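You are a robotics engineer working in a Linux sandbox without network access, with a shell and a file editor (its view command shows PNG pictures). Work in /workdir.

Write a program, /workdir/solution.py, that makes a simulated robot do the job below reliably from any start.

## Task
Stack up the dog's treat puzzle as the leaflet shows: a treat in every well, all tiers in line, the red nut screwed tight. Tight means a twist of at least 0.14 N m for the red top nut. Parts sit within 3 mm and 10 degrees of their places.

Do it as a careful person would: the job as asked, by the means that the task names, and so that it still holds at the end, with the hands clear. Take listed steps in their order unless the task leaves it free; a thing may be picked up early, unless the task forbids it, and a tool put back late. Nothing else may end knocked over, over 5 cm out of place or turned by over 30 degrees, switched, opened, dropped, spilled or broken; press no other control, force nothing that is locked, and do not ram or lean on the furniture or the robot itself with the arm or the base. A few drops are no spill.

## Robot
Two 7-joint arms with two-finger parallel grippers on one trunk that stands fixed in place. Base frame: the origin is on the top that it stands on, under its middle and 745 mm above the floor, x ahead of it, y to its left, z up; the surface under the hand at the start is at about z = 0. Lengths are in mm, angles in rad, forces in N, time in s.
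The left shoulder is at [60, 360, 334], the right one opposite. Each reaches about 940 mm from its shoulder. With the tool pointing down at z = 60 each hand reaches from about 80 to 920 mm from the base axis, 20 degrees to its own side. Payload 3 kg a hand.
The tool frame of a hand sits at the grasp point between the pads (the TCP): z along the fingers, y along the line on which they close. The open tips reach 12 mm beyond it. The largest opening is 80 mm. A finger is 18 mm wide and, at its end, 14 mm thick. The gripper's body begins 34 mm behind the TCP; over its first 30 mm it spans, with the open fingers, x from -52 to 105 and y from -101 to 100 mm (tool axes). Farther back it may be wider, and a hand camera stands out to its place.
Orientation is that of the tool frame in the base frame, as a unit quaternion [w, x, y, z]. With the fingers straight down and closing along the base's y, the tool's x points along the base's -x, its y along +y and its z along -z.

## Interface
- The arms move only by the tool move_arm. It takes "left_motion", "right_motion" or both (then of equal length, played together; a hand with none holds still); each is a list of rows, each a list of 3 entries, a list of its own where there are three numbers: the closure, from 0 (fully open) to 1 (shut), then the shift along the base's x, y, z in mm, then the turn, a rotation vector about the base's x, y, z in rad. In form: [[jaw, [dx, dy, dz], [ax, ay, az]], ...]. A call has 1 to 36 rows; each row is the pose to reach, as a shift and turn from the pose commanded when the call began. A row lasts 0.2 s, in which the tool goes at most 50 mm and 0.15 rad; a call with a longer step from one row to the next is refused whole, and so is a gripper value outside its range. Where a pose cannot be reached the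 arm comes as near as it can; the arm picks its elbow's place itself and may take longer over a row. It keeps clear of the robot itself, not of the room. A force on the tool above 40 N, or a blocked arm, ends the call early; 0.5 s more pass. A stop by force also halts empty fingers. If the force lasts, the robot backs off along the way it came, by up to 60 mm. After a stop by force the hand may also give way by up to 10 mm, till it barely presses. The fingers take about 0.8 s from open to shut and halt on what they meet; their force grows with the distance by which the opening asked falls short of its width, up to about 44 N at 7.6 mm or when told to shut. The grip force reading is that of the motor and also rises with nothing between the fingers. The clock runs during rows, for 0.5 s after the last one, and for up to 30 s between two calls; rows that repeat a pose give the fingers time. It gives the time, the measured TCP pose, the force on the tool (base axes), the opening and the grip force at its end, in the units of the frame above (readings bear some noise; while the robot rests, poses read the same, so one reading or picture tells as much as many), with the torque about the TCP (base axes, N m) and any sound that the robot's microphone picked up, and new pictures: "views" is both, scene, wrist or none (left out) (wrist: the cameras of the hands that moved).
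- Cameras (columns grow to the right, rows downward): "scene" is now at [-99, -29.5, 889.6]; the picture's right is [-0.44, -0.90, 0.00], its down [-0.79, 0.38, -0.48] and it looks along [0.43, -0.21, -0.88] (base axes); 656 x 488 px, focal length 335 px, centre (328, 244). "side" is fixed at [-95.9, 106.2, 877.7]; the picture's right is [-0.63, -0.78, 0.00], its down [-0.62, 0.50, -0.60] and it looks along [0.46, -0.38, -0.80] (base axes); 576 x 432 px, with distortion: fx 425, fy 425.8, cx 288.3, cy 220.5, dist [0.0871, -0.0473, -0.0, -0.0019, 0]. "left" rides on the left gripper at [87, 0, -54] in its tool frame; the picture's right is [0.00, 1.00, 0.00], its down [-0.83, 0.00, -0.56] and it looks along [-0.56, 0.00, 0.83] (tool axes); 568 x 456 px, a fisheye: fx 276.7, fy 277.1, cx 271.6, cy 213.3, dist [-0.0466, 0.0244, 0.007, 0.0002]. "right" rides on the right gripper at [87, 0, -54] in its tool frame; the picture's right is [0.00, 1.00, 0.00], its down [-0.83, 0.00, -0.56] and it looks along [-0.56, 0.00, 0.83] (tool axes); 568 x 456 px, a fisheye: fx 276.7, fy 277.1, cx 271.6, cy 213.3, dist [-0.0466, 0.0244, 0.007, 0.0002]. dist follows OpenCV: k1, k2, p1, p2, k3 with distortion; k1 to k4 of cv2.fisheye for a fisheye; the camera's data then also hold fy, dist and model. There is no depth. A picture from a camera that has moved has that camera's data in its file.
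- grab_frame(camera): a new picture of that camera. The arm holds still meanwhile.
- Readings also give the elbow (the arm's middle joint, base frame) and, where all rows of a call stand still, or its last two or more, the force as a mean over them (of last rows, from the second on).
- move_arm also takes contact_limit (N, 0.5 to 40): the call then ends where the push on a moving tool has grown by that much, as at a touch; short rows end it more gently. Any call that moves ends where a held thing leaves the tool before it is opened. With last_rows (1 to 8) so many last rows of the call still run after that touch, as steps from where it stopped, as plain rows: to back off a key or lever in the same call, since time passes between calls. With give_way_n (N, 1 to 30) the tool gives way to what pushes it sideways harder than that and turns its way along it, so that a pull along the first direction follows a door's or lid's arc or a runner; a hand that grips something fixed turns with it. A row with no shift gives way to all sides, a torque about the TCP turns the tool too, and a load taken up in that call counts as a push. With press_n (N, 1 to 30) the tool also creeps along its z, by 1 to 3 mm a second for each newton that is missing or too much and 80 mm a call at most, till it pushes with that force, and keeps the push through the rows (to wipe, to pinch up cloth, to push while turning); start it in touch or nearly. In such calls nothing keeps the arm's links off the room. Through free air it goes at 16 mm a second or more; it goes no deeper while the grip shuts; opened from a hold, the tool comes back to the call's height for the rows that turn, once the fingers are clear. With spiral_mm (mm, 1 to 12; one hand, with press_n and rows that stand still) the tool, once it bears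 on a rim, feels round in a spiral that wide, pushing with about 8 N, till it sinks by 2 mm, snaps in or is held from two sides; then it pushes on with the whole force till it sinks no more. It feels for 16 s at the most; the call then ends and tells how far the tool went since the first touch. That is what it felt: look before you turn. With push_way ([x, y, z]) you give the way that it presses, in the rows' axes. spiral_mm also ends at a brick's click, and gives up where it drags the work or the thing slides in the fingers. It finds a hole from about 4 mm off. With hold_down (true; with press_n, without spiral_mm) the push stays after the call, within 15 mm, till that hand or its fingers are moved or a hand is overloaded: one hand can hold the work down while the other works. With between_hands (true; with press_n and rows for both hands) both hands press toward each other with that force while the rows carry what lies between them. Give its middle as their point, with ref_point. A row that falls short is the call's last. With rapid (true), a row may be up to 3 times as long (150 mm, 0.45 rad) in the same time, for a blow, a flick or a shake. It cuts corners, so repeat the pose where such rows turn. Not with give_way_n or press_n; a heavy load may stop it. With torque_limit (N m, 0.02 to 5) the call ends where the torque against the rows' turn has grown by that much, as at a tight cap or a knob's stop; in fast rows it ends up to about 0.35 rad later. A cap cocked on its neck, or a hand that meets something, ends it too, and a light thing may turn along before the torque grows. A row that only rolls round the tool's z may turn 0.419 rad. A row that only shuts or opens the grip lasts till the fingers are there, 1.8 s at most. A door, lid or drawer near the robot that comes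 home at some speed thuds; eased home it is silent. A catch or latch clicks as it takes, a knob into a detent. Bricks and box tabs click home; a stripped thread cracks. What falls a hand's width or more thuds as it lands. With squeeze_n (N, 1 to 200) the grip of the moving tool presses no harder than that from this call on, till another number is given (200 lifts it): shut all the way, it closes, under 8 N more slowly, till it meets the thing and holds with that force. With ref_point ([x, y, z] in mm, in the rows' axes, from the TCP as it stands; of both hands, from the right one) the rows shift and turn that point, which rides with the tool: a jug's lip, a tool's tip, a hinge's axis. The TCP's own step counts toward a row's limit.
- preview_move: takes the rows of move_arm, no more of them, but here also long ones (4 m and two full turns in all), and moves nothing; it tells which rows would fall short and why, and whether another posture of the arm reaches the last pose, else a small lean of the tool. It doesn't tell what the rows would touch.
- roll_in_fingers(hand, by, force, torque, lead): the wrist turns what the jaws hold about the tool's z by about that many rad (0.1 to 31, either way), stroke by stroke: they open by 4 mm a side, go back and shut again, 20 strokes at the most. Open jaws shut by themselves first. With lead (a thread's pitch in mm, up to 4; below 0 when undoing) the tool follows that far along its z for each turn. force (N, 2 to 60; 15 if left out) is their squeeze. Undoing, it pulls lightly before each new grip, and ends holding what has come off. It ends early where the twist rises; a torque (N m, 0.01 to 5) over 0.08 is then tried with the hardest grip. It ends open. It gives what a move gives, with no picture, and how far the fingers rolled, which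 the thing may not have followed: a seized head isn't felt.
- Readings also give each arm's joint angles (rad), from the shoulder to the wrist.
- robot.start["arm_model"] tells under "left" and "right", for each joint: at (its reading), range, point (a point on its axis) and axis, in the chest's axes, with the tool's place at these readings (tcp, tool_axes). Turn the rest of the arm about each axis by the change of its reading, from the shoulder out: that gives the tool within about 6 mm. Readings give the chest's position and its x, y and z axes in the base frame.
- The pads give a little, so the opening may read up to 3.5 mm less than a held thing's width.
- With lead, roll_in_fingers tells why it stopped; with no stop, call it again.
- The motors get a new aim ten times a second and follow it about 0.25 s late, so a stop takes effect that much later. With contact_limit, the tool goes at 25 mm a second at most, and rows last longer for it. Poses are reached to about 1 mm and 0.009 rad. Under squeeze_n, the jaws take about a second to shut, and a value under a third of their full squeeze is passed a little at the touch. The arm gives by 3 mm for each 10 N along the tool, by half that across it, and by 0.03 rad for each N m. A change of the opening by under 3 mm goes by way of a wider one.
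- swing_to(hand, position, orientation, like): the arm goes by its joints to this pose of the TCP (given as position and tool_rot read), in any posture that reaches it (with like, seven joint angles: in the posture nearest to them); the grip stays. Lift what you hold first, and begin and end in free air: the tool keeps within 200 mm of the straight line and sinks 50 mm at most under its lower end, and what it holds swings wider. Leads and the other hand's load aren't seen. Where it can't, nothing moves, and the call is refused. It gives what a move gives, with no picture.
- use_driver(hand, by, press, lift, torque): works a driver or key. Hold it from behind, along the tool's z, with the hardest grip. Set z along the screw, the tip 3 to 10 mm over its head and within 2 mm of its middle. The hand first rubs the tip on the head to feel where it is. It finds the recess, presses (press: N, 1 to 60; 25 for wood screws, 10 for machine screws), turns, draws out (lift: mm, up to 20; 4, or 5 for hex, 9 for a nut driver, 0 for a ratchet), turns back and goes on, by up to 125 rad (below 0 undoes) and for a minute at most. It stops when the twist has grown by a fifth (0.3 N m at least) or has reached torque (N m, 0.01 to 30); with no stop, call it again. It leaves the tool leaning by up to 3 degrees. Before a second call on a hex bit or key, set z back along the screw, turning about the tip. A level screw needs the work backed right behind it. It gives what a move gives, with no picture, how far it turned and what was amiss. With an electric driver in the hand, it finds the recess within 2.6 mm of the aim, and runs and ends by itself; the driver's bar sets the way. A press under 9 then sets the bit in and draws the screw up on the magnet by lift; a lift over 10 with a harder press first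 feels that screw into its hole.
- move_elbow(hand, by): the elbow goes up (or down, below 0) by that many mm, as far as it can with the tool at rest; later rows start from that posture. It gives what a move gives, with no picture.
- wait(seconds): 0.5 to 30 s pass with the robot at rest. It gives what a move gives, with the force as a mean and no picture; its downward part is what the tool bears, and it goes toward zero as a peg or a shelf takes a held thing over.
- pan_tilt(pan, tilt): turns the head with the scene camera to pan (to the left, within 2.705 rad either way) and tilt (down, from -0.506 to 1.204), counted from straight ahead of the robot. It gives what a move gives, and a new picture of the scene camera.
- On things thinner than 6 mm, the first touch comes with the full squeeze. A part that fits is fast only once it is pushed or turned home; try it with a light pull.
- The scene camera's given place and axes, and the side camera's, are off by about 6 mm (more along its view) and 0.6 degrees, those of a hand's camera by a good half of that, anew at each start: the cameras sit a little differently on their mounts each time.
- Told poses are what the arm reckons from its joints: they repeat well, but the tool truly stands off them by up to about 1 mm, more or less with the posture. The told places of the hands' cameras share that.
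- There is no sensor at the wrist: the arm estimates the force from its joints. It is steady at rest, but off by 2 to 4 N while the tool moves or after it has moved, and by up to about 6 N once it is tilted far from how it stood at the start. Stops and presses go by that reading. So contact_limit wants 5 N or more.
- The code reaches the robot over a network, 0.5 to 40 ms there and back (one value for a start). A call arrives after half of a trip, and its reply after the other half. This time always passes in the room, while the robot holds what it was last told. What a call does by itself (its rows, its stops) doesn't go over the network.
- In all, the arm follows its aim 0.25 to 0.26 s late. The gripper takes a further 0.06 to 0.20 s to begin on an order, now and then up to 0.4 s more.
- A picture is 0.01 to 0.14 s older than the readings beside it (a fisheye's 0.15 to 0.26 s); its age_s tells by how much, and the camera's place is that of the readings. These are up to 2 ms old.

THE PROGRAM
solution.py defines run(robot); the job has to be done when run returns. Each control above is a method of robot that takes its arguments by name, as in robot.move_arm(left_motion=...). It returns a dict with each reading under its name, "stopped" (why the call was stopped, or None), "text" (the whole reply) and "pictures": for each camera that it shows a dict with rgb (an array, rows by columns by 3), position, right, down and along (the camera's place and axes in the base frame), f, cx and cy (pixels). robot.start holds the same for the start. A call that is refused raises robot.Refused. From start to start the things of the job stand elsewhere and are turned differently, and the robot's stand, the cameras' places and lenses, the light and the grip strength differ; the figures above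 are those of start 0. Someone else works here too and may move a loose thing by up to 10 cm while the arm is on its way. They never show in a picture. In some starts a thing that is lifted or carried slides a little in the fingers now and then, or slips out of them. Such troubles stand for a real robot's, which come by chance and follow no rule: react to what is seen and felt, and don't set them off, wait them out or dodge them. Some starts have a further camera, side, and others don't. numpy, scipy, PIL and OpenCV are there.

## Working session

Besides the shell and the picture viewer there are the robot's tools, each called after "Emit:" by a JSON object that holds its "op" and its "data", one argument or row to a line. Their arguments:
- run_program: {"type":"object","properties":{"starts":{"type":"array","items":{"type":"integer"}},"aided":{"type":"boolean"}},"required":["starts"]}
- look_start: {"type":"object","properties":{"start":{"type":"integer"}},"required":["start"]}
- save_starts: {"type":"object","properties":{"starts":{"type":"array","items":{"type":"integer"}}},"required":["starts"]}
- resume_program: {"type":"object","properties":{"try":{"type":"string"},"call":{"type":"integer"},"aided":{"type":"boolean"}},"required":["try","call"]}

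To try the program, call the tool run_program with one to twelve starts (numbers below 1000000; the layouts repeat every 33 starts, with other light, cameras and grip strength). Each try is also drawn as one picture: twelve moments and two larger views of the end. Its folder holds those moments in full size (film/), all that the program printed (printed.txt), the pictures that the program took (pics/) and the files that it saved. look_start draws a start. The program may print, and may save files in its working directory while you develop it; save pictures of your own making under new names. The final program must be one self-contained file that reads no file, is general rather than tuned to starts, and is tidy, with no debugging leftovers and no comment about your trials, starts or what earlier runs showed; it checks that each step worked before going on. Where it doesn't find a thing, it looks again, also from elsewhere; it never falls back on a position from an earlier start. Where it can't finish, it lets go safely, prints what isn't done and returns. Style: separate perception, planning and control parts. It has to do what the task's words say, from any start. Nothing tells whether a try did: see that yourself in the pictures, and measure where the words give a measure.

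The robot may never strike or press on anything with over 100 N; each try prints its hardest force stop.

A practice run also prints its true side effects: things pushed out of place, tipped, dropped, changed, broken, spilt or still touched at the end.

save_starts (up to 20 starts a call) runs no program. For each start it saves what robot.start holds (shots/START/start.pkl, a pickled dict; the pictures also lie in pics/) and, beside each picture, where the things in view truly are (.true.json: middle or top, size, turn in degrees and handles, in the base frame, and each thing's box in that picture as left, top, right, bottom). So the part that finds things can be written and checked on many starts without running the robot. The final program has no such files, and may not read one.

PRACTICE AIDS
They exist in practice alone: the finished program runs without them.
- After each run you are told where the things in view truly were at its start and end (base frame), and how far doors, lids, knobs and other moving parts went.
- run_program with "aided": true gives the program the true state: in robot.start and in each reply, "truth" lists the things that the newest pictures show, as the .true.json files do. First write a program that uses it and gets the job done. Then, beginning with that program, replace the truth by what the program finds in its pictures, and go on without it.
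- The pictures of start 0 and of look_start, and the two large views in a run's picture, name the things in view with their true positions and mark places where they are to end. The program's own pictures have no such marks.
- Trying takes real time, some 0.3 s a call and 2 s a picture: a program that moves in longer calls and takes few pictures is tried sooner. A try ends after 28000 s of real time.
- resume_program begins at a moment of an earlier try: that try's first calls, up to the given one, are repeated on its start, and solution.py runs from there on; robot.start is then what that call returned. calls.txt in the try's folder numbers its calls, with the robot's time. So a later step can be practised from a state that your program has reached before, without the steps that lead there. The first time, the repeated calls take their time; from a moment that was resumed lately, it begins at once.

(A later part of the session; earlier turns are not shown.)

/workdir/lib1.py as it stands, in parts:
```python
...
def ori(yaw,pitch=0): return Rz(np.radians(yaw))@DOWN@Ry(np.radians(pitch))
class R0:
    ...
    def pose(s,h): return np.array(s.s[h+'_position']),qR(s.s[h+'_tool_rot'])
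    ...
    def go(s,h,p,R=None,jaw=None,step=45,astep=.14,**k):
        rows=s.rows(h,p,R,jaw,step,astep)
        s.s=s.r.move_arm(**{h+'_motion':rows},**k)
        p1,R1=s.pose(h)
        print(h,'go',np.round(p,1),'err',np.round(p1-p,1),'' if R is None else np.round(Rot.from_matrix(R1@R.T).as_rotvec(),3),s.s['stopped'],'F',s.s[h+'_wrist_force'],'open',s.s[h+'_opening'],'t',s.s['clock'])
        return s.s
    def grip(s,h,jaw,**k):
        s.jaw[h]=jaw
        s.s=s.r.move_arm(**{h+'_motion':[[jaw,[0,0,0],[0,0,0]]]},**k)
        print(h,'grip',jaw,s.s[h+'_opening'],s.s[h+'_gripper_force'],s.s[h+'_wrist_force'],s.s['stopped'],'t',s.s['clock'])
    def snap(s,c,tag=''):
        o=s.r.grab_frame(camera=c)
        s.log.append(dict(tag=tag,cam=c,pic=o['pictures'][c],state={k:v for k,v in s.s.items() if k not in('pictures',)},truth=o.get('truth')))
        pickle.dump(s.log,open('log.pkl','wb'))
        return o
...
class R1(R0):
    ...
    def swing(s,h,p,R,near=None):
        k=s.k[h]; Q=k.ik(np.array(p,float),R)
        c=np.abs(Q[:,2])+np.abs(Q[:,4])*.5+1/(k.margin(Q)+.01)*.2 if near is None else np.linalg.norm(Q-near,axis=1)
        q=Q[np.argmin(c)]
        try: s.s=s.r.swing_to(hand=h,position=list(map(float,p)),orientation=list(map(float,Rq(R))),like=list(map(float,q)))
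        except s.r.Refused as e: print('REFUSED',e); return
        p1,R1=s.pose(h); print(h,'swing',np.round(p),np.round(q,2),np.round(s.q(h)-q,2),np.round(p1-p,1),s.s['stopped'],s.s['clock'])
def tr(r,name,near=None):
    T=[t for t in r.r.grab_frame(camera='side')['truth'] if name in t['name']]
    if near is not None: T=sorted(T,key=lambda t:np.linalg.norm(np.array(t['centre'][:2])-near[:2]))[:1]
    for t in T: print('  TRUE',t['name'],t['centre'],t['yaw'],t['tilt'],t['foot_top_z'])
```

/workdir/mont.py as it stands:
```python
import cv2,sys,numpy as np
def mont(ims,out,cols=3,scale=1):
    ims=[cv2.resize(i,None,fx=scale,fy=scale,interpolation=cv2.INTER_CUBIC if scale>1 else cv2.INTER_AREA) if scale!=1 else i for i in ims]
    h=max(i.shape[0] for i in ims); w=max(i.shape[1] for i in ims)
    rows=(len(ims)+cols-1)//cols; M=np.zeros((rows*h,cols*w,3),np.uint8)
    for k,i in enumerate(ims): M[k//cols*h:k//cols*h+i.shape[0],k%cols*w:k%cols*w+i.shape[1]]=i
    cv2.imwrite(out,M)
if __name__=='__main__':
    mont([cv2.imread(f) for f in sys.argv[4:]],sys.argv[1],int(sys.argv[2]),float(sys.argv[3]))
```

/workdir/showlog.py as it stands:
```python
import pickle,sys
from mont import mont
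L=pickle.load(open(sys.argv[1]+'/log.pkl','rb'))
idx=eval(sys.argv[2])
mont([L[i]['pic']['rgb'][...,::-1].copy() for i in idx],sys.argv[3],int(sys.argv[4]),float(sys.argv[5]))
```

View /workdir/v/a.png

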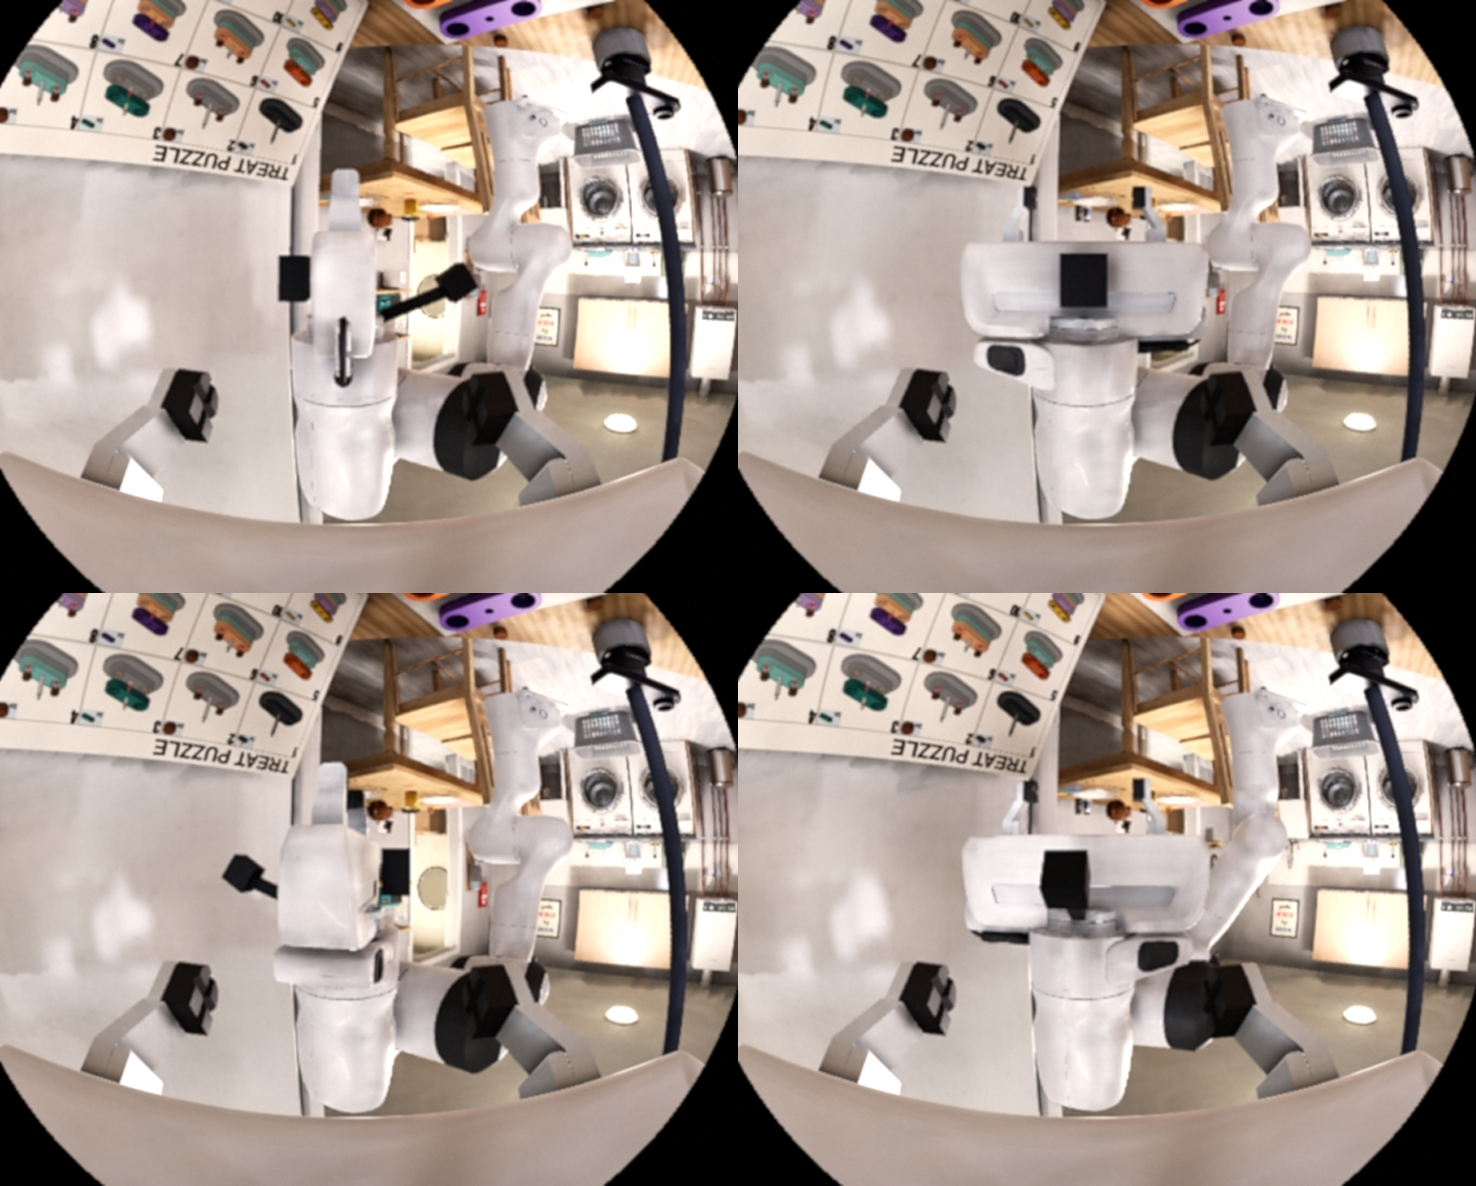

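```bash
cd /workdir; python3 -c "
import pickle
L=pickle.load(open('runs/006_start0/log.pkl','rb'))
for i,l in enumerate(L):
    o=[(t['centre'],t['yaw']) for t in l['truth'] if 'orange' in t['name']]
    print(i,l['tag'],l['cam'],l['state']['clock'],l['state']['left_position'],o)
" | sed -n 14,26p; python3 showlog.py runs/006_start0 '[4,5,6,7,8,14,15,16,17,22,23,27,28,29,31,32]' v/a.png 4 0.85
```

```text
13 in right 52.2 [329.8, -0.1, 330.3] [([318.0, -71.0, 21.0], -135.0)]
14 at right 58.5 [329.8, -0.1, 330.2] [([318.0, -71.0, 21.0], -135.0)]
15 held right 61.8 [329.8, -0.1, 330.2] [([318.0, -71.0, 21.0], -135.0)]
16 above right 65.1 [329.7, -0.2, 330.3] [([318.0, -71.0, 21.0], -135.0)]
17 down right 68.8 [329.9, 0.0, 330.2] [([318.0, -71.0, 21.0], -135.0)]
18 pre right 73.9 [329.8, -0.1, 330.2] [([318.0, -71.0, 21.0], -135.0)]
19 at right 74.8 [329.8, -0.1, 330.2] [([318.0, -71.0, 21.0], -135.0)]
20 held right 78.7 [329.8, -0.1, 330.2] [([318.0, -71.0, 21.0], -135.0)]
21 above right 81.6 [329.8, -0.1, 330.2] [([318.0, -71.0, 21.0], -135.0)]
22 in right 84.8 [329.8, -0.1, 330.2] [([318.0, -71.0, 21.0], -135.0)]
23 at left 93.9 [284.8, -107.8, 41.3] [([369.0, -83.0, 22.0], -124.0)]
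24 held left 96.8 [283.9, -104.1, 194.6] [([369.0, -92.0, 21.0], -142.0)]
25 above left 100.3 [323.4, -230.8, 160.1] [([369.0, -92.0, 21.0], -142.0)]
```

View /workdir/v/a.png

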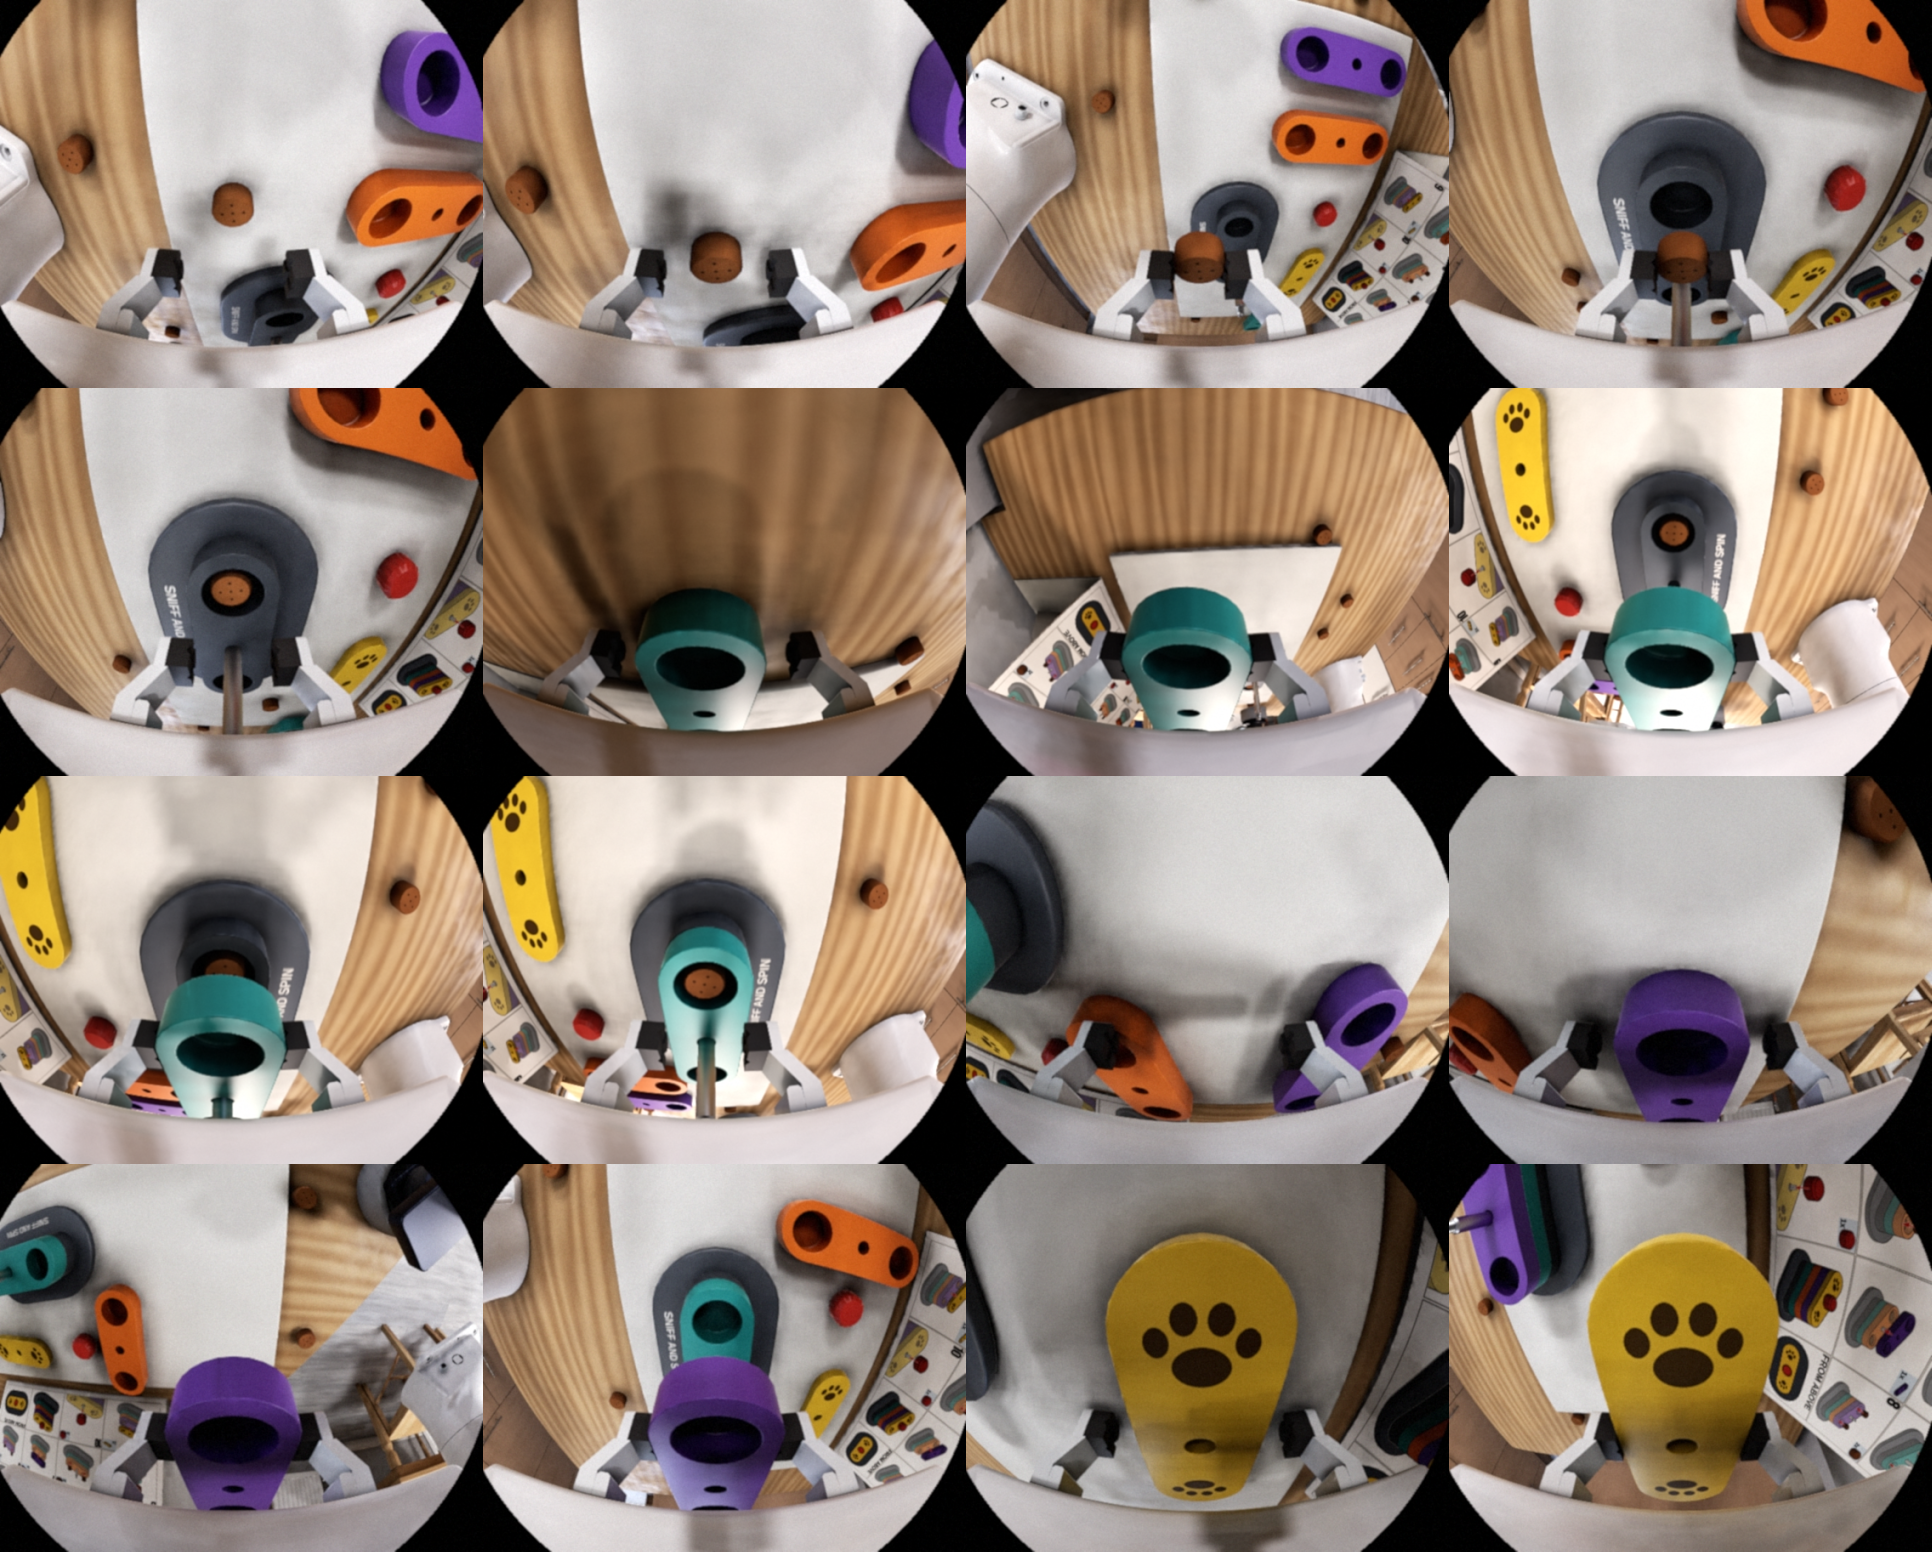

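```bash
cd /workdir; cat lib1.py > solution.py; cat >> solution.py <<'E'
def run(robot):
    r=R1(robot); A=np.array
    r.swing('right',[560,-480,260],ori(0))
    B=A([357.,-265,0]); Z=A([0,0,1.]); R=ori(-45); h='left'
    r.swing(h,B+Z*200,R); r.grip(h,1); res=[]
    for x,y in [(-15,30),(-22,35),(-26,35),(-30,35),(-34,35),(-38,35),(-45,0),(-55,0),(-58,0),(-45,18),(-45,22),(-45,26),(-45,-22),(-45,-26),(-30,-35),(-34,-35),
                (26,-30),(30,-30),(34,-30),(38,30),(34,30),(40,0),(50,0),(50,9),(50,13),(50,-13),(60,0),(68,0),(75,0),(87,0),(100,0),(110,0),(87,16),(87,20),(87,-20)]:
        p=B-R@A([x,y,0]); z0=r.pose(h)[0]; z0[2]=115
        r.go(h,z0,R); r.go(h,p+Z*115,R); r.go(h,p+Z*45+Z*13,R,contact_limit=5)
        q,RR=r.pose(h); res.append((x,y,np.round(RR.T@(B+Z*137-q),1),r.s['stopped'] is not None))
    z0=r.pose(h)[0]; z0[2]=200; r.go(h,z0,R)
    for x in res: print('PROBE',*x)
E
```

```text
(no output)
```

Emit:
{"op": "run_program", "data": {
  "starts": [0]
}}

```text
start 0: the program ran to its end; ended at 154 s after 109 calls; force stops 8, the hardest at 69 N; side effects: none; picture: runs/007_start0/film.png
truly, at the start (base frame, mm): teal puzzle tier middle [665.0, -424.0, 19.0], turned -49.0 degrees; orange puzzle tier middle [318.0, -71.0, 21.0], turned -135.0 degrees; purple puzzle tier middle [255.0, -7.0, 21.0], turned -135.0 degrees; yellow puzzle cover middle [544.0, -247.0, 17.0], turned 130.0 degrees; round dog treat middle [109.0, -230.0, 8.0], turned 94.0 degrees; round dog treat middle [204.0, -180.0, 18.0], turned -38.0 degrees; round dog treat middle [329.0, -431.0, 8.0], turned -3.0 degrees; round dog treat middle [549.0, -537.0, 8.0], turned -50.0 degrees; round dog treat middle [98.0, -61.0, 8.0], turned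 -103.0 degrees; round dog treat middle [520.0, -353.0, 18.0], turned -95.0 degrees; round dog treat middle [203.0, 71.0, 8.0], turned -164.0 degrees; round dog treat middle [386.0, -509.0, 8.0], turned 159.0 degrees; red top nut middle [417.0, -137.0, 21.0], turned -88.0 degrees; puzzle leaflet middle [639.0, -68.0, 133.0], turned -45.0 degrees; puzzle base middle [357.0, -265.0, 74.0], turned -45.0 degrees; white toy board middle [400.0, -223.0, 5.0], turned -45.0 degrees
truly, at the end (base frame, mm): teal puzzle tier middle [665.0, -424.0, 19.0], turned -49.0 degrees; orange puzzle tier middle [318.0, -71.0, 21.0], turned -135.0 degrees; purple puzzle tier middle [255.0, -7.0, 21.0], turned -135.0 degrees; yellow puzzle cover middle [544.0, -247.0, 17.0], turned 130.0 degrees; round dog treat middle [109.0, -230.0, 8.0], turned 94.0 degrees; round dog treat middle [204.0, -180.0, 18.0], turned -38.0 degrees; round dog treat middle [329.0, -431.0, 8.0], turned -3.0 degrees; round dog treat middle [549.0, -537.0, 8.0], turned -50.0 degrees; round dog treat middle [98.0, -61.0, 8.0], turned -103.0 degrees; round dog treat middle [520.0, -353.0, 18.0], turned -95.0 degrees; round dog treat middle [203.0, 71.0, 8.0], turned -164.0 degrees; round dog treat middle [386.0, -509.0, 8.0], turned 159.0 degrees; red top nut middle [417.0, -137.0, 21.0], turned -88.0 degrees; puzzle base middle [357.0, -266.0, 74.0], turned -46.0 degrees; white toy board middle [400.0, -223.0, 5.0], turned -45.0 degrees; puzzle leaflet middle [639.0, -68.0, 133.0], turned -45.0 degrees
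337.8  115. ] err [ 0.2  1.  -0.5] [ 0.001 -0.009 -0.005] None F [0.4, -0.8, 1.5] open 0.0 t 140.1
left go [ 407.2 -337.8   58. ] err [-0.6 -0.4 12.8] [0.    0.006 0.006] stopped in row 2 (left hand): the force on the tool changed by as much as was asked; the commanded pose now lies on the row's line, as far along as the tool got F [-1.3, -2.0, 0.6] open 0.0 t 142.8
left go [ 406.6 -338.2  115. ] err [ 0.6 -0.1 -0.5] [-0.003 -0.001 -0.003] None F [0.0, -1.7, 1.6] open 0.0 t 144.3
left go [ 404.4 -340.7  115. ] err [-0.9 -0.6 -0.6] [-0.003 -0.001 -0.003] None F [-0.4, -0.4, 2.3] open 0.0 t 145.0
left go [ 404.4 -340.7   58. ] err [ 0.1 -0.   0.3] [ 0.001 -0.003  0.004] None F [0.0, -2.6, 2.4] open 0.0 t 147.7
left go [ 404.5 -340.7  115. ] err [0.2 0.1 0. ] [0.003 0.003 0.004] None F [-0.9, -1.1, 1.4] open 0.0 t 148.8
left go [ 432.7 -312.4  115. ] err [-0.2  0.1 -0.2] [ 0.003  0.003 -0.005] None F [0.8, -0.6, 1.8] open 0.0 t 149.7
left go [ 432.7 -312.4   58. ] err [-0.3 -0.2  0.3] [ 0.    -0.004 -0.005] None F [-1.2, -1.1, 2.7] open 0.0 t 152.4
left go [ 432.4 -312.6  200. ] err [  0.5   0.  -14.6] [0.    0.    0.004] None F [-0.6, -1.4, 0.2] open 0.0 t 153.8
PROBE -15 30 [-0.4  2.9 12.3] True
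PROBE -22 35 [-0.1 10.6 12.3] True
PROBE -26 35 [-0.1 17.  11.9] True
PROBE -30 35 [-19.1  27.8 -36.4] True
PROBE -34 35 [-33.9  35.3 -79.4] False
PROBE -38 35 [-38.   35.3 -78.4] False
PROBE -45 0 [-44.   -0.2 -45.2] True
PROBE -55 0 [-54.6  -0.4 -45.5] True
PROBE -58 0 [-58.3  -0.3 -79.6] False
PROBE -45 18 [-45.2  18.3 -45.1] True
PROBE -45 22 [-44.2  22.2 -57.8] True
PROBE -45 26 [-44.3  26.3 -78.9] False
PROBE -45 -22 [-44.9 -22.2 -78.9] False
PROBE -45 -26 [-45.3 -25.9 -79.3] False
PROBE -30 -35 [-29.6 -35.5 -79.3] False
PROBE -34 -35 [-34.4 -34.5 -79.6] False
PROBE 26 -30 [ 26.9 -29.6 -78.2] False
PROBE 30 -30 [ 30.1 -29.7 -79.2] False
PROBE 34 -30 [ 34.  -30.6 -78.5] False
PROBE 38 30 [ 37.6  30.3 -79.6] False
PROBE 34 30 [ 33.6  30.5 -79.5] False
PROBE 40 0 [ 41.4  -0.7 -78.2] False
PROBE 50 0 [ 50.6  -0.5 -78.9] False
PROBE 50 9 [ 49.9   9.  -80. ] False
PROBE 50 13 [ 50.2  12.3 -79.7] False
PROBE 50 -13 [ 49.3 -13.2 -78.9] False
PROBE 60 0 [ 59.9  -0.3 -75.6] True
PROBE 68 0 [ 67.1   0.1 -72.8] True
PROBE 75 0 [ 74.4   0.6 -62. ] True
PROBE 87 0 [ 86.5   0.  -53.7] True
PROBE 100 0 [100.5  -0.9 -50.4] True
PROBE 110 0 [109.3  -0.5 -64. ] True
PROBE 87 16 [ 87.1  16.9 -65.9] True
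PROBE 87 20 [ 87.   20.5 -78.7] False
PROBE 87 -20 [ 86.6 -19.8 -79. ] False
```

```bash
cd /workdir; grep PROBE runs/007_start0/printed.txt
```

```text
PROBE -15 30 [-0.4  2.9 12.3] True
PROBE -22 35 [-0.1 10.6 12.3] True
PROBE -26 35 [-0.1 17.  11.9] True
PROBE -30 35 [-19.1  27.8 -36.4] True
PROBE -34 35 [-33.9  35.3 -79.4] False
PROBE -38 35 [-38.   35.3 -78.4] False
PROBE -45 0 [-44.   -0.2 -45.2] True
PROBE -55 0 [-54.6  -0.4 -45.5] True
PROBE -58 0 [-58.3  -0.3 -79.6] False
PROBE -45 18 [-45.2  18.3 -45.1] True
PROBE -45 22 [-44.2  22.2 -57.8] True
PROBE -45 26 [-44.3  26.3 -78.9] False
PROBE -45 -22 [-44.9 -22.2 -78.9] False
PROBE -45 -26 [-45.3 -25.9 -79.3] False
PROBE -30 -35 [-29.6 -35.5 -79.3] False
PROBE -34 -35 [-34.4 -34.5 -79.6] False
PROBE 26 -30 [ 26.9 -29.6 -78.2] False
PROBE 30 -30 [ 30.1 -29.7 -79.2] False
PROBE 34 -30 [ 34.  -30.6 -78.5] False
PROBE 38 30 [ 37.6  30.3 -79.6] False
PROBE 34 30 [ 33.6  30.5 -79.5] False
PROBE 40 0 [ 41.4  -0.7 -78.2] False
PROBE 50 0 [ 50.6  -0.5 -78.9] False
PROBE 50 9 [ 49.9   9.  -80. ] False
PROBE 50 13 [ 50.2  12.3 -79.7] False
PROBE 50 -13 [ 49.3 -13.2 -78.9] False
PROBE 60 0 [ 59.9  -0.3 -75.6] True
PROBE 68 0 [ 67.1   0.1 -72.8] True
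PROBE 75 0 [ 74.4   0.6 -62. ] True
PROBE 87 0 [ 86.5   0.  -53.7] True
PROBE 100 0 [100.5  -0.9 -50.4] True
PROBE 110 0 [109.3  -0.5 -64. ] True
PROBE 87 16 [ 87.1  16.9 -65.9] True
PROBE 87 20 [ 87.   20.5 -78.7] False
PROBE 87 -20 [ 86.6 -19.8 -79. ] False
```

```bash
cd /workdir; cat >> lib1.py <<'E'
def true(r,name,near=None):
    T=[t for c in('side',) for t in r.r.grab_frame(camera=c)['truth'] if name in t['name']]
    if near is not None: T=sorted(T,key=lambda t:np.linalg.norm(np.array(t['centre'][:2])-near[:2]))
    return T[0] if T else None
E
cat lib1.py > solution.py; cat >> solution.py <<'E'
def run(robot):
    r=R1(robot); A=np.array
    r.swing('left',[330,0,330],ori(0))
    B=A([357.,-265,0]); u=A([.7071,-.7071,0]); Z=A([0,0,1.])
    def report(h): print('   ',r.s[h+'_position'],r.s[h+'_wrist_force'],r.s[h+'_moment'],r.q(h))
    def tier(h,c,yaw,tilt,off,pyaw,top,th,name):
        for k in range(3):
            R=ori(yaw,tilt); p=A(c,float)-R[:,0]*off-R[:,2]*(th/2-(4 if th>20 else -1))
            r.swing(h,p+Z*110,R); t=true(r,name); print('  at110',t['centre'],t['yaw']); r.go(h,p+Z*50,R,jaw=0); t=true(r,name); print('  at50',t['centre'],t['yaw'])
            if np.linalg.norm(A(t['centre'])-c)<3: break
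            c=t['centre']; yaw=yaw+(t['yaw']-yaw+90)%180-90; r.go(h,p+Z*110,R)
        r.snap(h,'pre'); r.go(h,p,R,step=20); r.snap(h,'at'); r.grip(h,1,squeeze_n=200); r.go(h,p+Z*170,R); r.snap(h,'held'); tr(r,name)
        R=ori(pyaw); w=B-R[:,0]*off+Z*(th-(4 if th>20 else -1))
        r.swing(h,w+Z*165,R); r.go(h,w+Z*143,R); r.snap(h,'above'); report(h); tr(r,name)
        r.go(h,w+Z*(top-2),R,contact_limit=8); report(h); r.snap(h,'down'); tr(r,name)
        r.grip(h,0); r.go(h,w+Z*190,R); tr(r,name)
    tier('right',[665,-424,19],-49,6,38,135,44,22,'teal') if 0 else None
    tier('right',[665,-424,19],131,-6,38,-45,44,22,'teal')
    r.swing('right',[560,-480,260],ori(0))
    tier('left',[318,-71,21],-135,0,38,-45,66,22,'orange')
    tier('left',[255,-7,21],45,0,38,-45,88,22,'purple')
    tier('left',[544,-247,17],-50,0,0,-45,110,14,'yellow')
    h='left'; t=true(r,'nut'); p=A(t['centre'])+Z*8; R=ori(-45)
    r.swing(h,p+Z*110,R); r.go(h,p+Z*50,R); r.snap(h,'pre'); r.go(h,p,R,step=20); r.snap(h,'at'); r.grip(h,1); r.go(h,p+Z*170,R); r.snap(h,'held'); tr(r,'nut')
    R=ori(-45); r.swing(h,B+Z*190,R); r.go(h,B+Z*162,R); r.snap(h,'above'); tr(r,'nut')
    r.go(h,B+Z*138,R,contact_limit=6); report(h); r.snap(h,'on'); tr(r,'nut')
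    for k in range(3):
        r.s=robot.roll_in_fingers(hand=h,by=12,force=15,torque=0.2,lead=1.25); print(r.s['text']); r.snap(h,'rolled')
        for n in('nut','yellow','purple','teal','base'): tr(r,n)
E
```

```text
(no output)
```

Emit:
{"op": "run_program", "data": {
  "starts": [0],
  "aided": true
}}

```text
start 0: the program ran to its end; ended at 235 s after 124 calls; force stops 0; side effects: none; picture: runs/008_start0/film.png
truly, at the start (base frame, mm): teal puzzle tier middle [665.0, -424.0, 19.0], turned -49.0 degrees; orange puzzle tier middle [318.0, -71.0, 21.0], turned -135.0 degrees; purple puzzle tier middle [255.0, -7.0, 21.0], turned -135.0 degrees; yellow puzzle cover middle [544.0, -247.0, 17.0], turned 130.0 degrees; round dog treat middle [109.0, -230.0, 8.0], turned 94.0 degrees; round dog treat middle [204.0, -180.0, 18.0], turned -38.0 degrees; round dog treat middle [329.0, -431.0, 8.0], turned -3.0 degrees; round dog treat middle [549.0, -537.0, 8.0], turned -50.0 degrees; round dog treat middle [98.0, -61.0, 8.0], turned -103.0 degrees; round dog treat middle [520.0, -353.0, 18.0], turned -95.0 degrees; round dog treat middle [203.0, 71.0, 8.0], turned -164.0 degrees; round dog treat middle [386.0, -509.0, 8.0], turned 159.0 degrees; red top nut middle [417.0, -137.0, 21.0], turned -88.0 degrees; puzzle leaflet middle [639.0, -68.0, 133.0], turned -45.0 degrees; puzzle base middle [357.0, -265.0, 74.0], turned -45.0 degrees; white toy board middle [400.0, -223.0, 5.0], turned -45.0 degrees
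truly, at the end (base frame, mm): teal puzzle tier middle [357.0, -265.0, 55.0], turned 136.0 degrees; orange puzzle tier middle [357.0, -264.0, 77.0], turned -46.0 degrees; purple puzzle tier middle [358.0, -265.0, 99.0], turned 135.0 degrees; yellow puzzle cover middle [357.0, -265.0, 117.0], turned 135.0 degrees; round dog treat middle [109.0, -230.0, 8.0], turned 94.0 degrees; round dog treat middle [204.0, -180.0, 18.0], turned -38.0 degrees; round dog treat middle [329.0, -431.0, 8.0], turned -3.0 degrees; round dog treat middle [549.0, -537.0, 8.0], turned -50.0 degrees; round dog treat middle [98.0, -61.0, 8.0], turned -103.0 degrees; round dog treat middle [520.0, -353.0, 18.0], turned -95.0 degrees; round dog treat middle [203.0, 71.0, 8.0], turned -164.0 degrees; round dog treat middle [386.0, -509.0, 8.0], turned 159.0 degrees; red top nut middle [357.0, -265.0, 137.0], turned -3.0 degrees; puzzle base middle [357.0, -265.0, 74.0], turned -45.0 degrees; white toy board middle [400.0, -223.0, 5.0], turned -45.0 degrees; puzzle leaflet middle [639.0, -68.0, 133.0], turned -45.0 degrees
 [357.0, -265.0, 55.0] 136.0 0 [44.0, 66.0]
  TRUE puzzle base [357.0, -265.0, 74.0] -45.0 0 [10.0, 137.0]
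clock: 179.8
left_position: [356.5, -265.1, 148.6]
left_tool_rot: [0.002, 0.989, 0.149, -0.004]
left_wrist_force: [1.6, -0.4, 0.6]
left_mean force: [1.64, -0.19, 0.67]
left_moment: [0.14, 0.13, -0.22]
left_opening: 53.4
left_gripper_force: 0.0
left_joint angles: [0.667, 0.731, 0.56, 1.604, -0.445, 0.935, -1.463]
left_elbow: [240.0, 163.0, 522.1]
right_position: [560.0, -480.2, 260.1]
right_tool_rot: [-0.001, 0.0, 1.0, -0.001]
right_wrist_force: [-0.4, -1.0, -0.3]
right_mean force: [-0.41, -1.05, -0.3]
right_moment: [0.12, -0.18, -0.13]
right_opening: 79.6
right_gripper_force: 0.1
right_joint angles: [0.061, -0.01, -0.297, 2.279, -0.007, 0.874, -0.23]
right_elbow: [137.0, -379.0, 651.0]
chest position: [-0.1, -0.0, 334.0]
chest axes: [[1.0, 0.0, 0.0], [0.0, 1.0, 0.0], [0.0, 0.0, 1.0]]
head pan, tilt: [-0.45, 1.073]
fingers rolled: 12.008
strokes: 6
  TRUE red top nut [357.0, -265.0, 140.0] -29.0 0 [129.0, 151.0]
  TRUE yellow puzzle cover [358.0, -265.0, 117.0] 135.0 0 [110.0, 124.0]
  TRUE purple puzzle tier [358.0, -265.0, 99.0] 135.0 0 [88.0, 110.0]
  TRUE teal puzzle tier [357.0, -265.0, 55.0] 136.0 0 [44.0, 66.0]
  TRUE puzzle base [357.0, -265.0, 74.0] -45.0 0 [10.0, 137.0]
clock: 234.8
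left_position: [357.3, -264.8, 146.4]
left_tool_rot: [0.0, 0.911, 0.411, -0.009]
left_wrist_force: [-0.6, -2.6, 0.4]
left_mean force: [-0.63, -1.8, 0.79]
left_moment: [0.25, -0.19, 0.06]
left_opening: 53.0
left_gripper_force: 0.1
left_joint angles: [0.728, 0.71, 0.476, 1.607, -0.363, 0.915, -0.963]
left_elbow: [229.9, 158.1, 526.0]
right_position: [560.1, -480.2, 260.1]
right_tool_rot: [-0.001, 0.0, 1.0, -0.001]
right_wrist_force: [-0.4, -0.9, 0.1]
right_mean force: [-0.39, -0.92, 0.12]
right_moment: [0.16, -0.16, -0.22]
right_opening: 79.6
right_gripper_force: 0.2
right_joint angles: [0.061, -0.01, -0.295, 2.279, -0.007, 0.874, -0.23]
right_elbow: [137.0, -379.0, 651.0]
chest position: [-0.1, -0.0, 334.0]
chest axes: [[1.0, 0.0, 0.0], [0.0, 1.0, 0.0], [0.0, 0.0, 1.0]]
head pan, tilt: [-0.45, 1.073]
fingers rolled: 12.008
strokes: 6
  TRUE red top nut [357.0, -265.0, 137.0] -3.0 0 [126.0, 149.0]
  TRUE yellow puzzle cover [357.0, -265.0, 117.0] 135.0 0 [110.0, 124.0]
  TRUE purple puzzle tier [358.0, -265.0, 99.0] 135.0 0 [88.0, 110.0]
  TRUE teal puzzle tier [357.0, -265.0, 55.0] 136.0 0 [44.0, 66.0]
  TRUE puzzle base [357.0, -265.0, 74.0] -45.0 0 [10.0, 137.0]
```

```bash
cd /workdir; cat > pp.sh <<'E'
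sed -e 's/ (the readings are from after the stop); the commanded pose is now the measured one//' -e 's/; the commanded pose now lies on the row.s line, as far along as the tool got//' $1/printed.txt | grep -v -E '^(chest|head|right_|left_elbow|left joints|right joints)' | cut -c1-${2:-220}
E
sh pp.sh $(ls -d runs/*_start0 | tail -1) 300 | grep -v -E 'swing|grip 0' 
```

```text
  at110 [665.0, -424.0, 19.0] -49.0
right go [ 640.7 -396.    79.9] err [-0.2 -0.1  0.7] [ 0.001  0.001 -0.002] None F [0.7, 0.5, 0.5] open 79.9 t 6.5
  at50 [665.0, -424.0, 19.0] -49.0
right go [ 640.7 -396.    29.9] err [ 0.3  0.6 -0.7] [ 0.001  0.001 -0.002] None F [0.6, 0.4, 0.1] open 79.9 t 7.6
right grip 1 53.4 44.1 [0.4, 0.1, 0.3] None t 9.2
right go [ 640.7 -396.   199.9] err [-0.4  0.2  0.1] [ 0.    -0.002  0.007] None F [-0.1, 0.5, -2.4] open 53.4 t 10.5
  TRUE teal puzzle tier [665.0, -424.0, 190.0] -48.0 6 [171.0, 210.0]
right go [ 383.9 -291.9  161. ] err [-0.6 -0.1  0.4] [-0.002 -0.006 -0.   ] None F [-0.9, -0.2, -0.8] open 53.4 t 16.7
    [383.3, -292.0, 161.4] [-0.9, -0.2, -0.8] [0.12, -0.28, -0.07] [ 0.147 -0.321  0.073  2.941  0.038  0.517  0.97 ]
  TRUE teal puzzle tier [357.0, -266.0, 154.0] 135.0 1 [142.0, 166.0]
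right go [ 383.9 -291.9   60. ] err [ 0.1  0.3 79.7] [-0.002 -0.006 -0.   ] stopped in row 1 (right hand): the force on the tool changed by as much as was asked F [-0.2, 0.9, -0.9] open 53.4 t 18.5
    [384.0, -291.6, 139.7] [-0.2, 0.9, -0.9] [0.09, -0.09, -0.23] [ 0.141 -0.236  0.079  2.946  0.035  0.426  0.974]
  TRUE teal puzzle tier [357.0, -266.0, 133.0] 135.0 1 [121.0, 145.0]
right go [ 383.9 -291.9  208. ] err [-0.3  0.1  0.3] [ 0.001  0.002 -0.002] None F [0.2, -0.1, 0.0] open 79.6 t 20.5
  TRUE teal puzzle tier [357.0, -265.0, 55.0] 136.0 0 [44.0, 66.0]
  at110 [318.0, -71.0, 21.0] -135.0
left go [291.1 -97.9  78. ] err [ 0.1 -0.   0. ] [0.002 0.001 0.   ] None F [0.0, -1.0, -0.4] open 79.9 t 27.4
  at50 [318.0, -71.0, 21.0] -135.0
left go [291.1 -97.9  28. ] err [-0.7 -0.2 -0.2] [0.002 0.001 0.   ] None F [1.8, -0.1, 0.8] open 79.9 t 28.5
left grip 1 53.4 43.9 [0.2, -0.3, 0.3] None t 30.1
left go [291.1 -97.9 198. ] err [ 0.3  0.6 -0.2] [-0.007 -0.003  0.   ] None F [1.5, -1.2, 0.7] open 53.4 t 31.6
  TRUE orange puzzle tier [319.0, -70.0, 191.0] -135.0 0 [179.0, 202.0]
left go [ 383.9 -291.9  161. ] err [ 0.7 -0.4  1.1] [-0.004  0.002  0.008] None F [0.0, -1.4, 0.3] open 53.4 t 35.2
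    [384.6, -292.3, 162.1] [0.0, -1.4, 0.3] [0.19, -0.02, 0.0] [ 1.063  0.742  0.061  1.412 -0.045  0.986  0.354]
  TRUE orange puzzle tier [357.0, -265.0, 155.0] -45.0 0 [144.0, 166.0]
left go [ 383.9 -291.9   82. ] err [ 0.5 -0.6  2. ] [-0.002  0.001 -0.003] stopped in row 2 (left hand): the force on the tool changed by as much as was asked F [0.1, -2.5, 3.5] open 53.4 t 39.2
    [384.4, -292.5, 84.0] [0.1, -2.5, 3.5] [-0.02, -0.16, 0.01] [ 1.061  0.867  0.061  1.407 -0.059  0.869  0.351]
  TRUE orange puzzle tier [357.0, -265.0, 77.0] -45.0 0 [66.0, 88.0]
left go [ 383.9 -291.9  208. ] err [ 0.1  0.8 -0.2] [ 0.005  0.002 -0.003] None F [1.1, -1.6, -0.9] open 79.6 t 41.2
  TRUE orange puzzle tier [357.0, -265.0, 77.0] -45.0 0 [66.0, 88.0]
  at110 [255.0, -7.0, 21.0] -135.0
left go [281.9  19.9  78. ] err [ 0.7  0.3 -0.1] [0.002 0.001 0.   ] None F [-0.4, -1.3, 1.9] open 79.6 t 45.0
  at50 [255.0, -7.0, 21.0] -135.0
left go [281.9  19.9  28. ] err [-0.8 -0.1 -0.5] [-0.005  0.002  0.   ] None F [-0.4, -0.9, 2.3] open 79.6 t 46.2
left grip 1 53.4 43.5 [0.5, -1.6, 1.6] None t 47.8
left go [281.9  19.9 198. ] err [-0.1 -0.4  0.8] [-0.    -0.004  0.002] None F [0.4, -1.7, -1.7] open 53.4 t 49.1
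  TRUE purple puzzle tier [255.0, -7.0, 191.0] -135.0 1 [180.0, 203.0]
left go [ 383.9 -291.9  161. ] err [-0.3 -0.   0.6] [-0.     0.004 -0.005] None F [0.2, -3.6, -0.8] open 53.4 t 52.7
    [383.6, -291.9, 161.6] [0.2, -3.6, -0.8] [0.35, 0.04, 0.03] [ 1.033  0.745  0.099  1.412 -0.075  0.991  0.358]
  TRUE purple puzzle tier [357.0, -265.0, 155.0] 135.0 0 [143.0, 166.0]
left go [ 383.9 -291.9  104. ] err [ 0.2 -0.3  2.1] [0.005 0.002 0.004] None F [1.2, -1.6, 1.3] open 53.4 t 55.5
    [384.1, -292.2, 106.1] [1.2, -1.6, 1.3] [0.31, 0.3, 0.17] [ 1.065  0.831  0.059  1.408 -0.056  0.908  0.356]
  TRUE purple puzzle tier [357.0, -266.0, 99.0] 135.0 0 [88.0, 110.0]
left go [ 383.9 -291.9  208. ] err [0.  0.9 0.5] [ 0.002  0.004 -0.005] None F [-1.9, -1.3, -0.8] open 79.6 t 57.8
  TRUE purple puzzle tier [357.0, -266.0, 99.0] 135.0 0 [88.0, 110.0]
  at110 [544.0, -247.0, 17.0] 130.0
left go [ 544. -247.   75.] err [-0.2 -0.9  0.7] [-0.003 -0.005 -0.001] None F [-0.6, -2.1, 1.0] open 79.6 t 60.0
  at50 [544.0, -247.0, 17.0] 130.0
left go [ 544. -247.   25.] err [ 0.3 -0.2 -0.2] [ 0.002 -0.001 -0.001] None F [2.3, -1.1, -0.4] open 79.6 t 61.2
left grip 1 53.4 43.1 [1.7, -2.3, 1.4] None t 62.8
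left go [ 544. -247.  195.] err [-0.7 -0.1 -0.1] [ 0.004  0.003 -0.001] None F [1.0, 0.8, 0.2] open 53.4 t 64.2
  TRUE yellow puzzle cover [543.0, -247.0, 188.0] 130.0 0 [181.0, 195.0]
left go [ 357. -265.  158.] err [-0.6  0.8 -0.3] [ 0.001 -0.003 -0.   ] None F [0.5, -1.2, 0.1] open 53.4 t 66.7
    [356.4, -264.2, 157.7] [0.5, -1.2, 0.1] [0.18, 0.07, 0.05] [ 1.101  0.627  0.031  1.623 -0.026  0.89   0.358]
  TRUE yellow puzzle cover [356.0, -264.0, 151.0] 135.0 0 [143.0, 158.0]
left go [ 357. -265.  123.] err [ 0.  -0.1  1.4] [-0.002 -0.004 -0.   ] None F [1.6, -2.6, 0.5] open 53.4 t 68.6
    [357.0, -265.1, 124.4] [1.6, -2.6, 0.5] [0.21, 0.09, 0.06] [ 1.127  0.682  0.     1.623 -0.003  0.834  0.346]
  TRUE yellow puzzle cover [356.0, -265.0, 117.0] 135.0 0 [110.0, 125.0]
left go [ 357. -265.  205.] err [-0.1  0.5  0.3] [ 0.002  0.006 -0.   ] None F [0.6, -1.0, 2.2] open 79.9 t 70.5
  TRUE yellow puzzle cover [357.0, -265.0, 117.0] 135.0 0 [110.0, 124.0]
left go [ 417. -137.   79.] err [ 0.1 -0.1 -0.5] [-0.003 -0.003 -0.   ] None F [-0.1, -1.7, 2.9] open 79.9 t 72.7
left go [ 417. -137.   29.] err [-0.1 -0.1  0.4] [-0.001 -0.002 -0.   ] None F [1.8, -1.5, 0.7] open 79.9 t 73.9
left grip 1 34.3 44.3 [0.9, -0.9, -0.3] None t 75.5
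left go [ 417. -137.  199.] err [ 0.2  0.  -0.2] [ 0.002 -0.001  0.001] None F [-0.3, -0.5, 0.8] open 34.3 t 76.8
  TRUE red top nut [417.0, -138.0, 191.0] -88.0 0 [180.0, 203.0]
left go [ 357. -265.  162.] err [0.5 0.2 0.2] [ 0.002 -0.001 -0.   ] None F [-0.5, -2.6, 2.1] open 34.3 t 79.0
  TRUE red top nut [358.0, -265.0, 154.0] -88.0 0 [143.0, 165.0]
left go [ 357. -265.  138.] err [ 0.6 -0.3 16.4] [ 0.  0. -0.] stopped in row 1 (left hand): the force on the tool changed by as much as was asked F [1.4, 0.3, 1.1] open 34.3 t 80.3
    [357.6, -265.3, 154.4] [1.4, 0.3, 1.1] [-0.05, 0.13, -0.12] [ 1.096  0.637  0.035  1.614 -0.028  0.89   0.358]
  TRUE red top nut [358.0, -266.0, 147.0] -88.0 0 [136.0, 158.0]
clock: 124.6
left_position: [357.3, -265.1, 150.7]
left_tool_rot: [0.001, 0.993, -0.119, 0.001]
left_wrist_force: [-0.6, -0.8, 2.4]
left_mean force: [-0.46, -1.14, 2.41]
left_moment: [0.03, -0.01, 0.06]
left_opening: 53.7
left_gripper_force: 0.1
left_joint angles: [0.627, 0.749, 0.614, 1.599, -0.501, 0.955, -1.972]
fingers rolled: 12.008
strokes: 5
  TRUE red top nut [357.0, -265.0, 142.0] -59.0 0 [131.0, 153.0]
  TRUE yellow puzzle cover [357.0, -265.0, 117.0] 135.0 0 [110.0, 124.0]
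  TRUE purple puzzle tier [357.0, -265.0, 99.0] 135.0 0 [88.0, 110.0]
  TRUE teal puzzle tier [357.0, -265.0, 55.0] 136.0 0 [44.0, 66.0]
  TRUE puzzle base [357.0, -265.0, 74.0] -45.0 0 [10.0, 137.0]
clock: 179.8
left_position: [356.5, -265.1, 148.6]
left_tool_rot: [0.002, 0.989, 0.149, -0.004]
left_wrist_force: [1.6, -0.4, 0.6]
left_mean force: [1.64, -0.19, 0.67]
left_moment: [0.14, 0.13, -0.22]
left_opening: 53.4
left_gripper_force: 0.0
left_joint angles: [0.667, 0.731, 0.56, 1.604, -0.445, 0.935, -1.463]
fingers rolled: 12.008
strokes: 6
  TRUE red top nut [357.0, -265.0, 140.0] -29.0 0 [129.0, 151.0]
  TRUE yellow puzzle cover [358.0, -265.0, 117.0] 135.0 0 [110.0, 124.0]
  TRUE purple puzzle tier [358.0, -265.0, 99.0] 135.0 0 [88.0, 110.0]
  TRUE teal puzzle tier [357.0, -265.0, 55.0] 136.0 0 [44.0, 66.0]
  TRUE puzzle base [357.0, -265.0, 74.0] -45.0 0 [10.0, 137.0]
clock: 234.8
left_position: [357.3, -264.8, 146.4]
left_tool_rot: [0.0, 0.911, 0.411, -0.009]
left_wrist_force: [-0.6, -2.6, 0.4]
left_mean force: [-0.63, -1.8, 0.79]
left_moment: [0.25, -0.19, 0.06]
left_opening: 53.0
left_gripper_force: 0.1
left_joint angles: [0.728, 0.71, 0.476, 1.607, -0.363, 0.915, -0.963]
fingers rolled: 12.008
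strokes: 6
  TRUE red top nut [357.0, -265.0, 137.0] -3.0 0 [126.0, 149.0]
  TRUE yellow puzzle cover [357.0, -265.0, 117.0] 135.0 0 [110.0, 124.0]
  TRUE purple puzzle tier [358.0, -265.0, 99.0] 135.0 0 [88.0, 110.0]
  TRUE teal puzzle tier [357.0, -265.0, 55.0] 136.0 0 [44.0, 66.0]
  TRUE puzzle base [357.0, -265.0, 74.0] -45.0 0 [10.0, 137.0]
```

```bash
cd /workdir; tail -8 runs/008_start0/calls.txt; cat lib1.py > solution.py; cat >> solution.py <<'E'
def run(robot):
    r=R0(robot); h='left'
    for k in range(2):
        r.s=robot.roll_in_fingers(hand=h,by=14,force=15,torque=0.2,lead=1.25); print(r.s['text']); r.snap(h,'rolled')
        for n in('nut','yellow','purple','orange','teal','base'): tr(r,n)
    r.grip(h,1,squeeze_n=200)
    for k in range(1):
        r.s=robot.move_arm(left_motion=[[1,[0,0,0],[0,0,-0.01*i]] for i in range(1,21)],torque_limit=0.3); print(r.s['text'])
        for n in('nut','yellow','purple','orange','teal','base'): tr(r,n)
    r.grip(h,0); r.go(h,r.pose(h)[0]+[0,0,80]); r.snap(h)
E
```

```text
117 179.9 s grab_frame
118 234.8 s roll_in_fingers
119 234.8 s grab_frame
120 234.8 s grab_frame
121 234.8 s grab_frame
122 234.9 s grab_frame
123 234.9 s grab_frame
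124 234.9 s grab_frame
```

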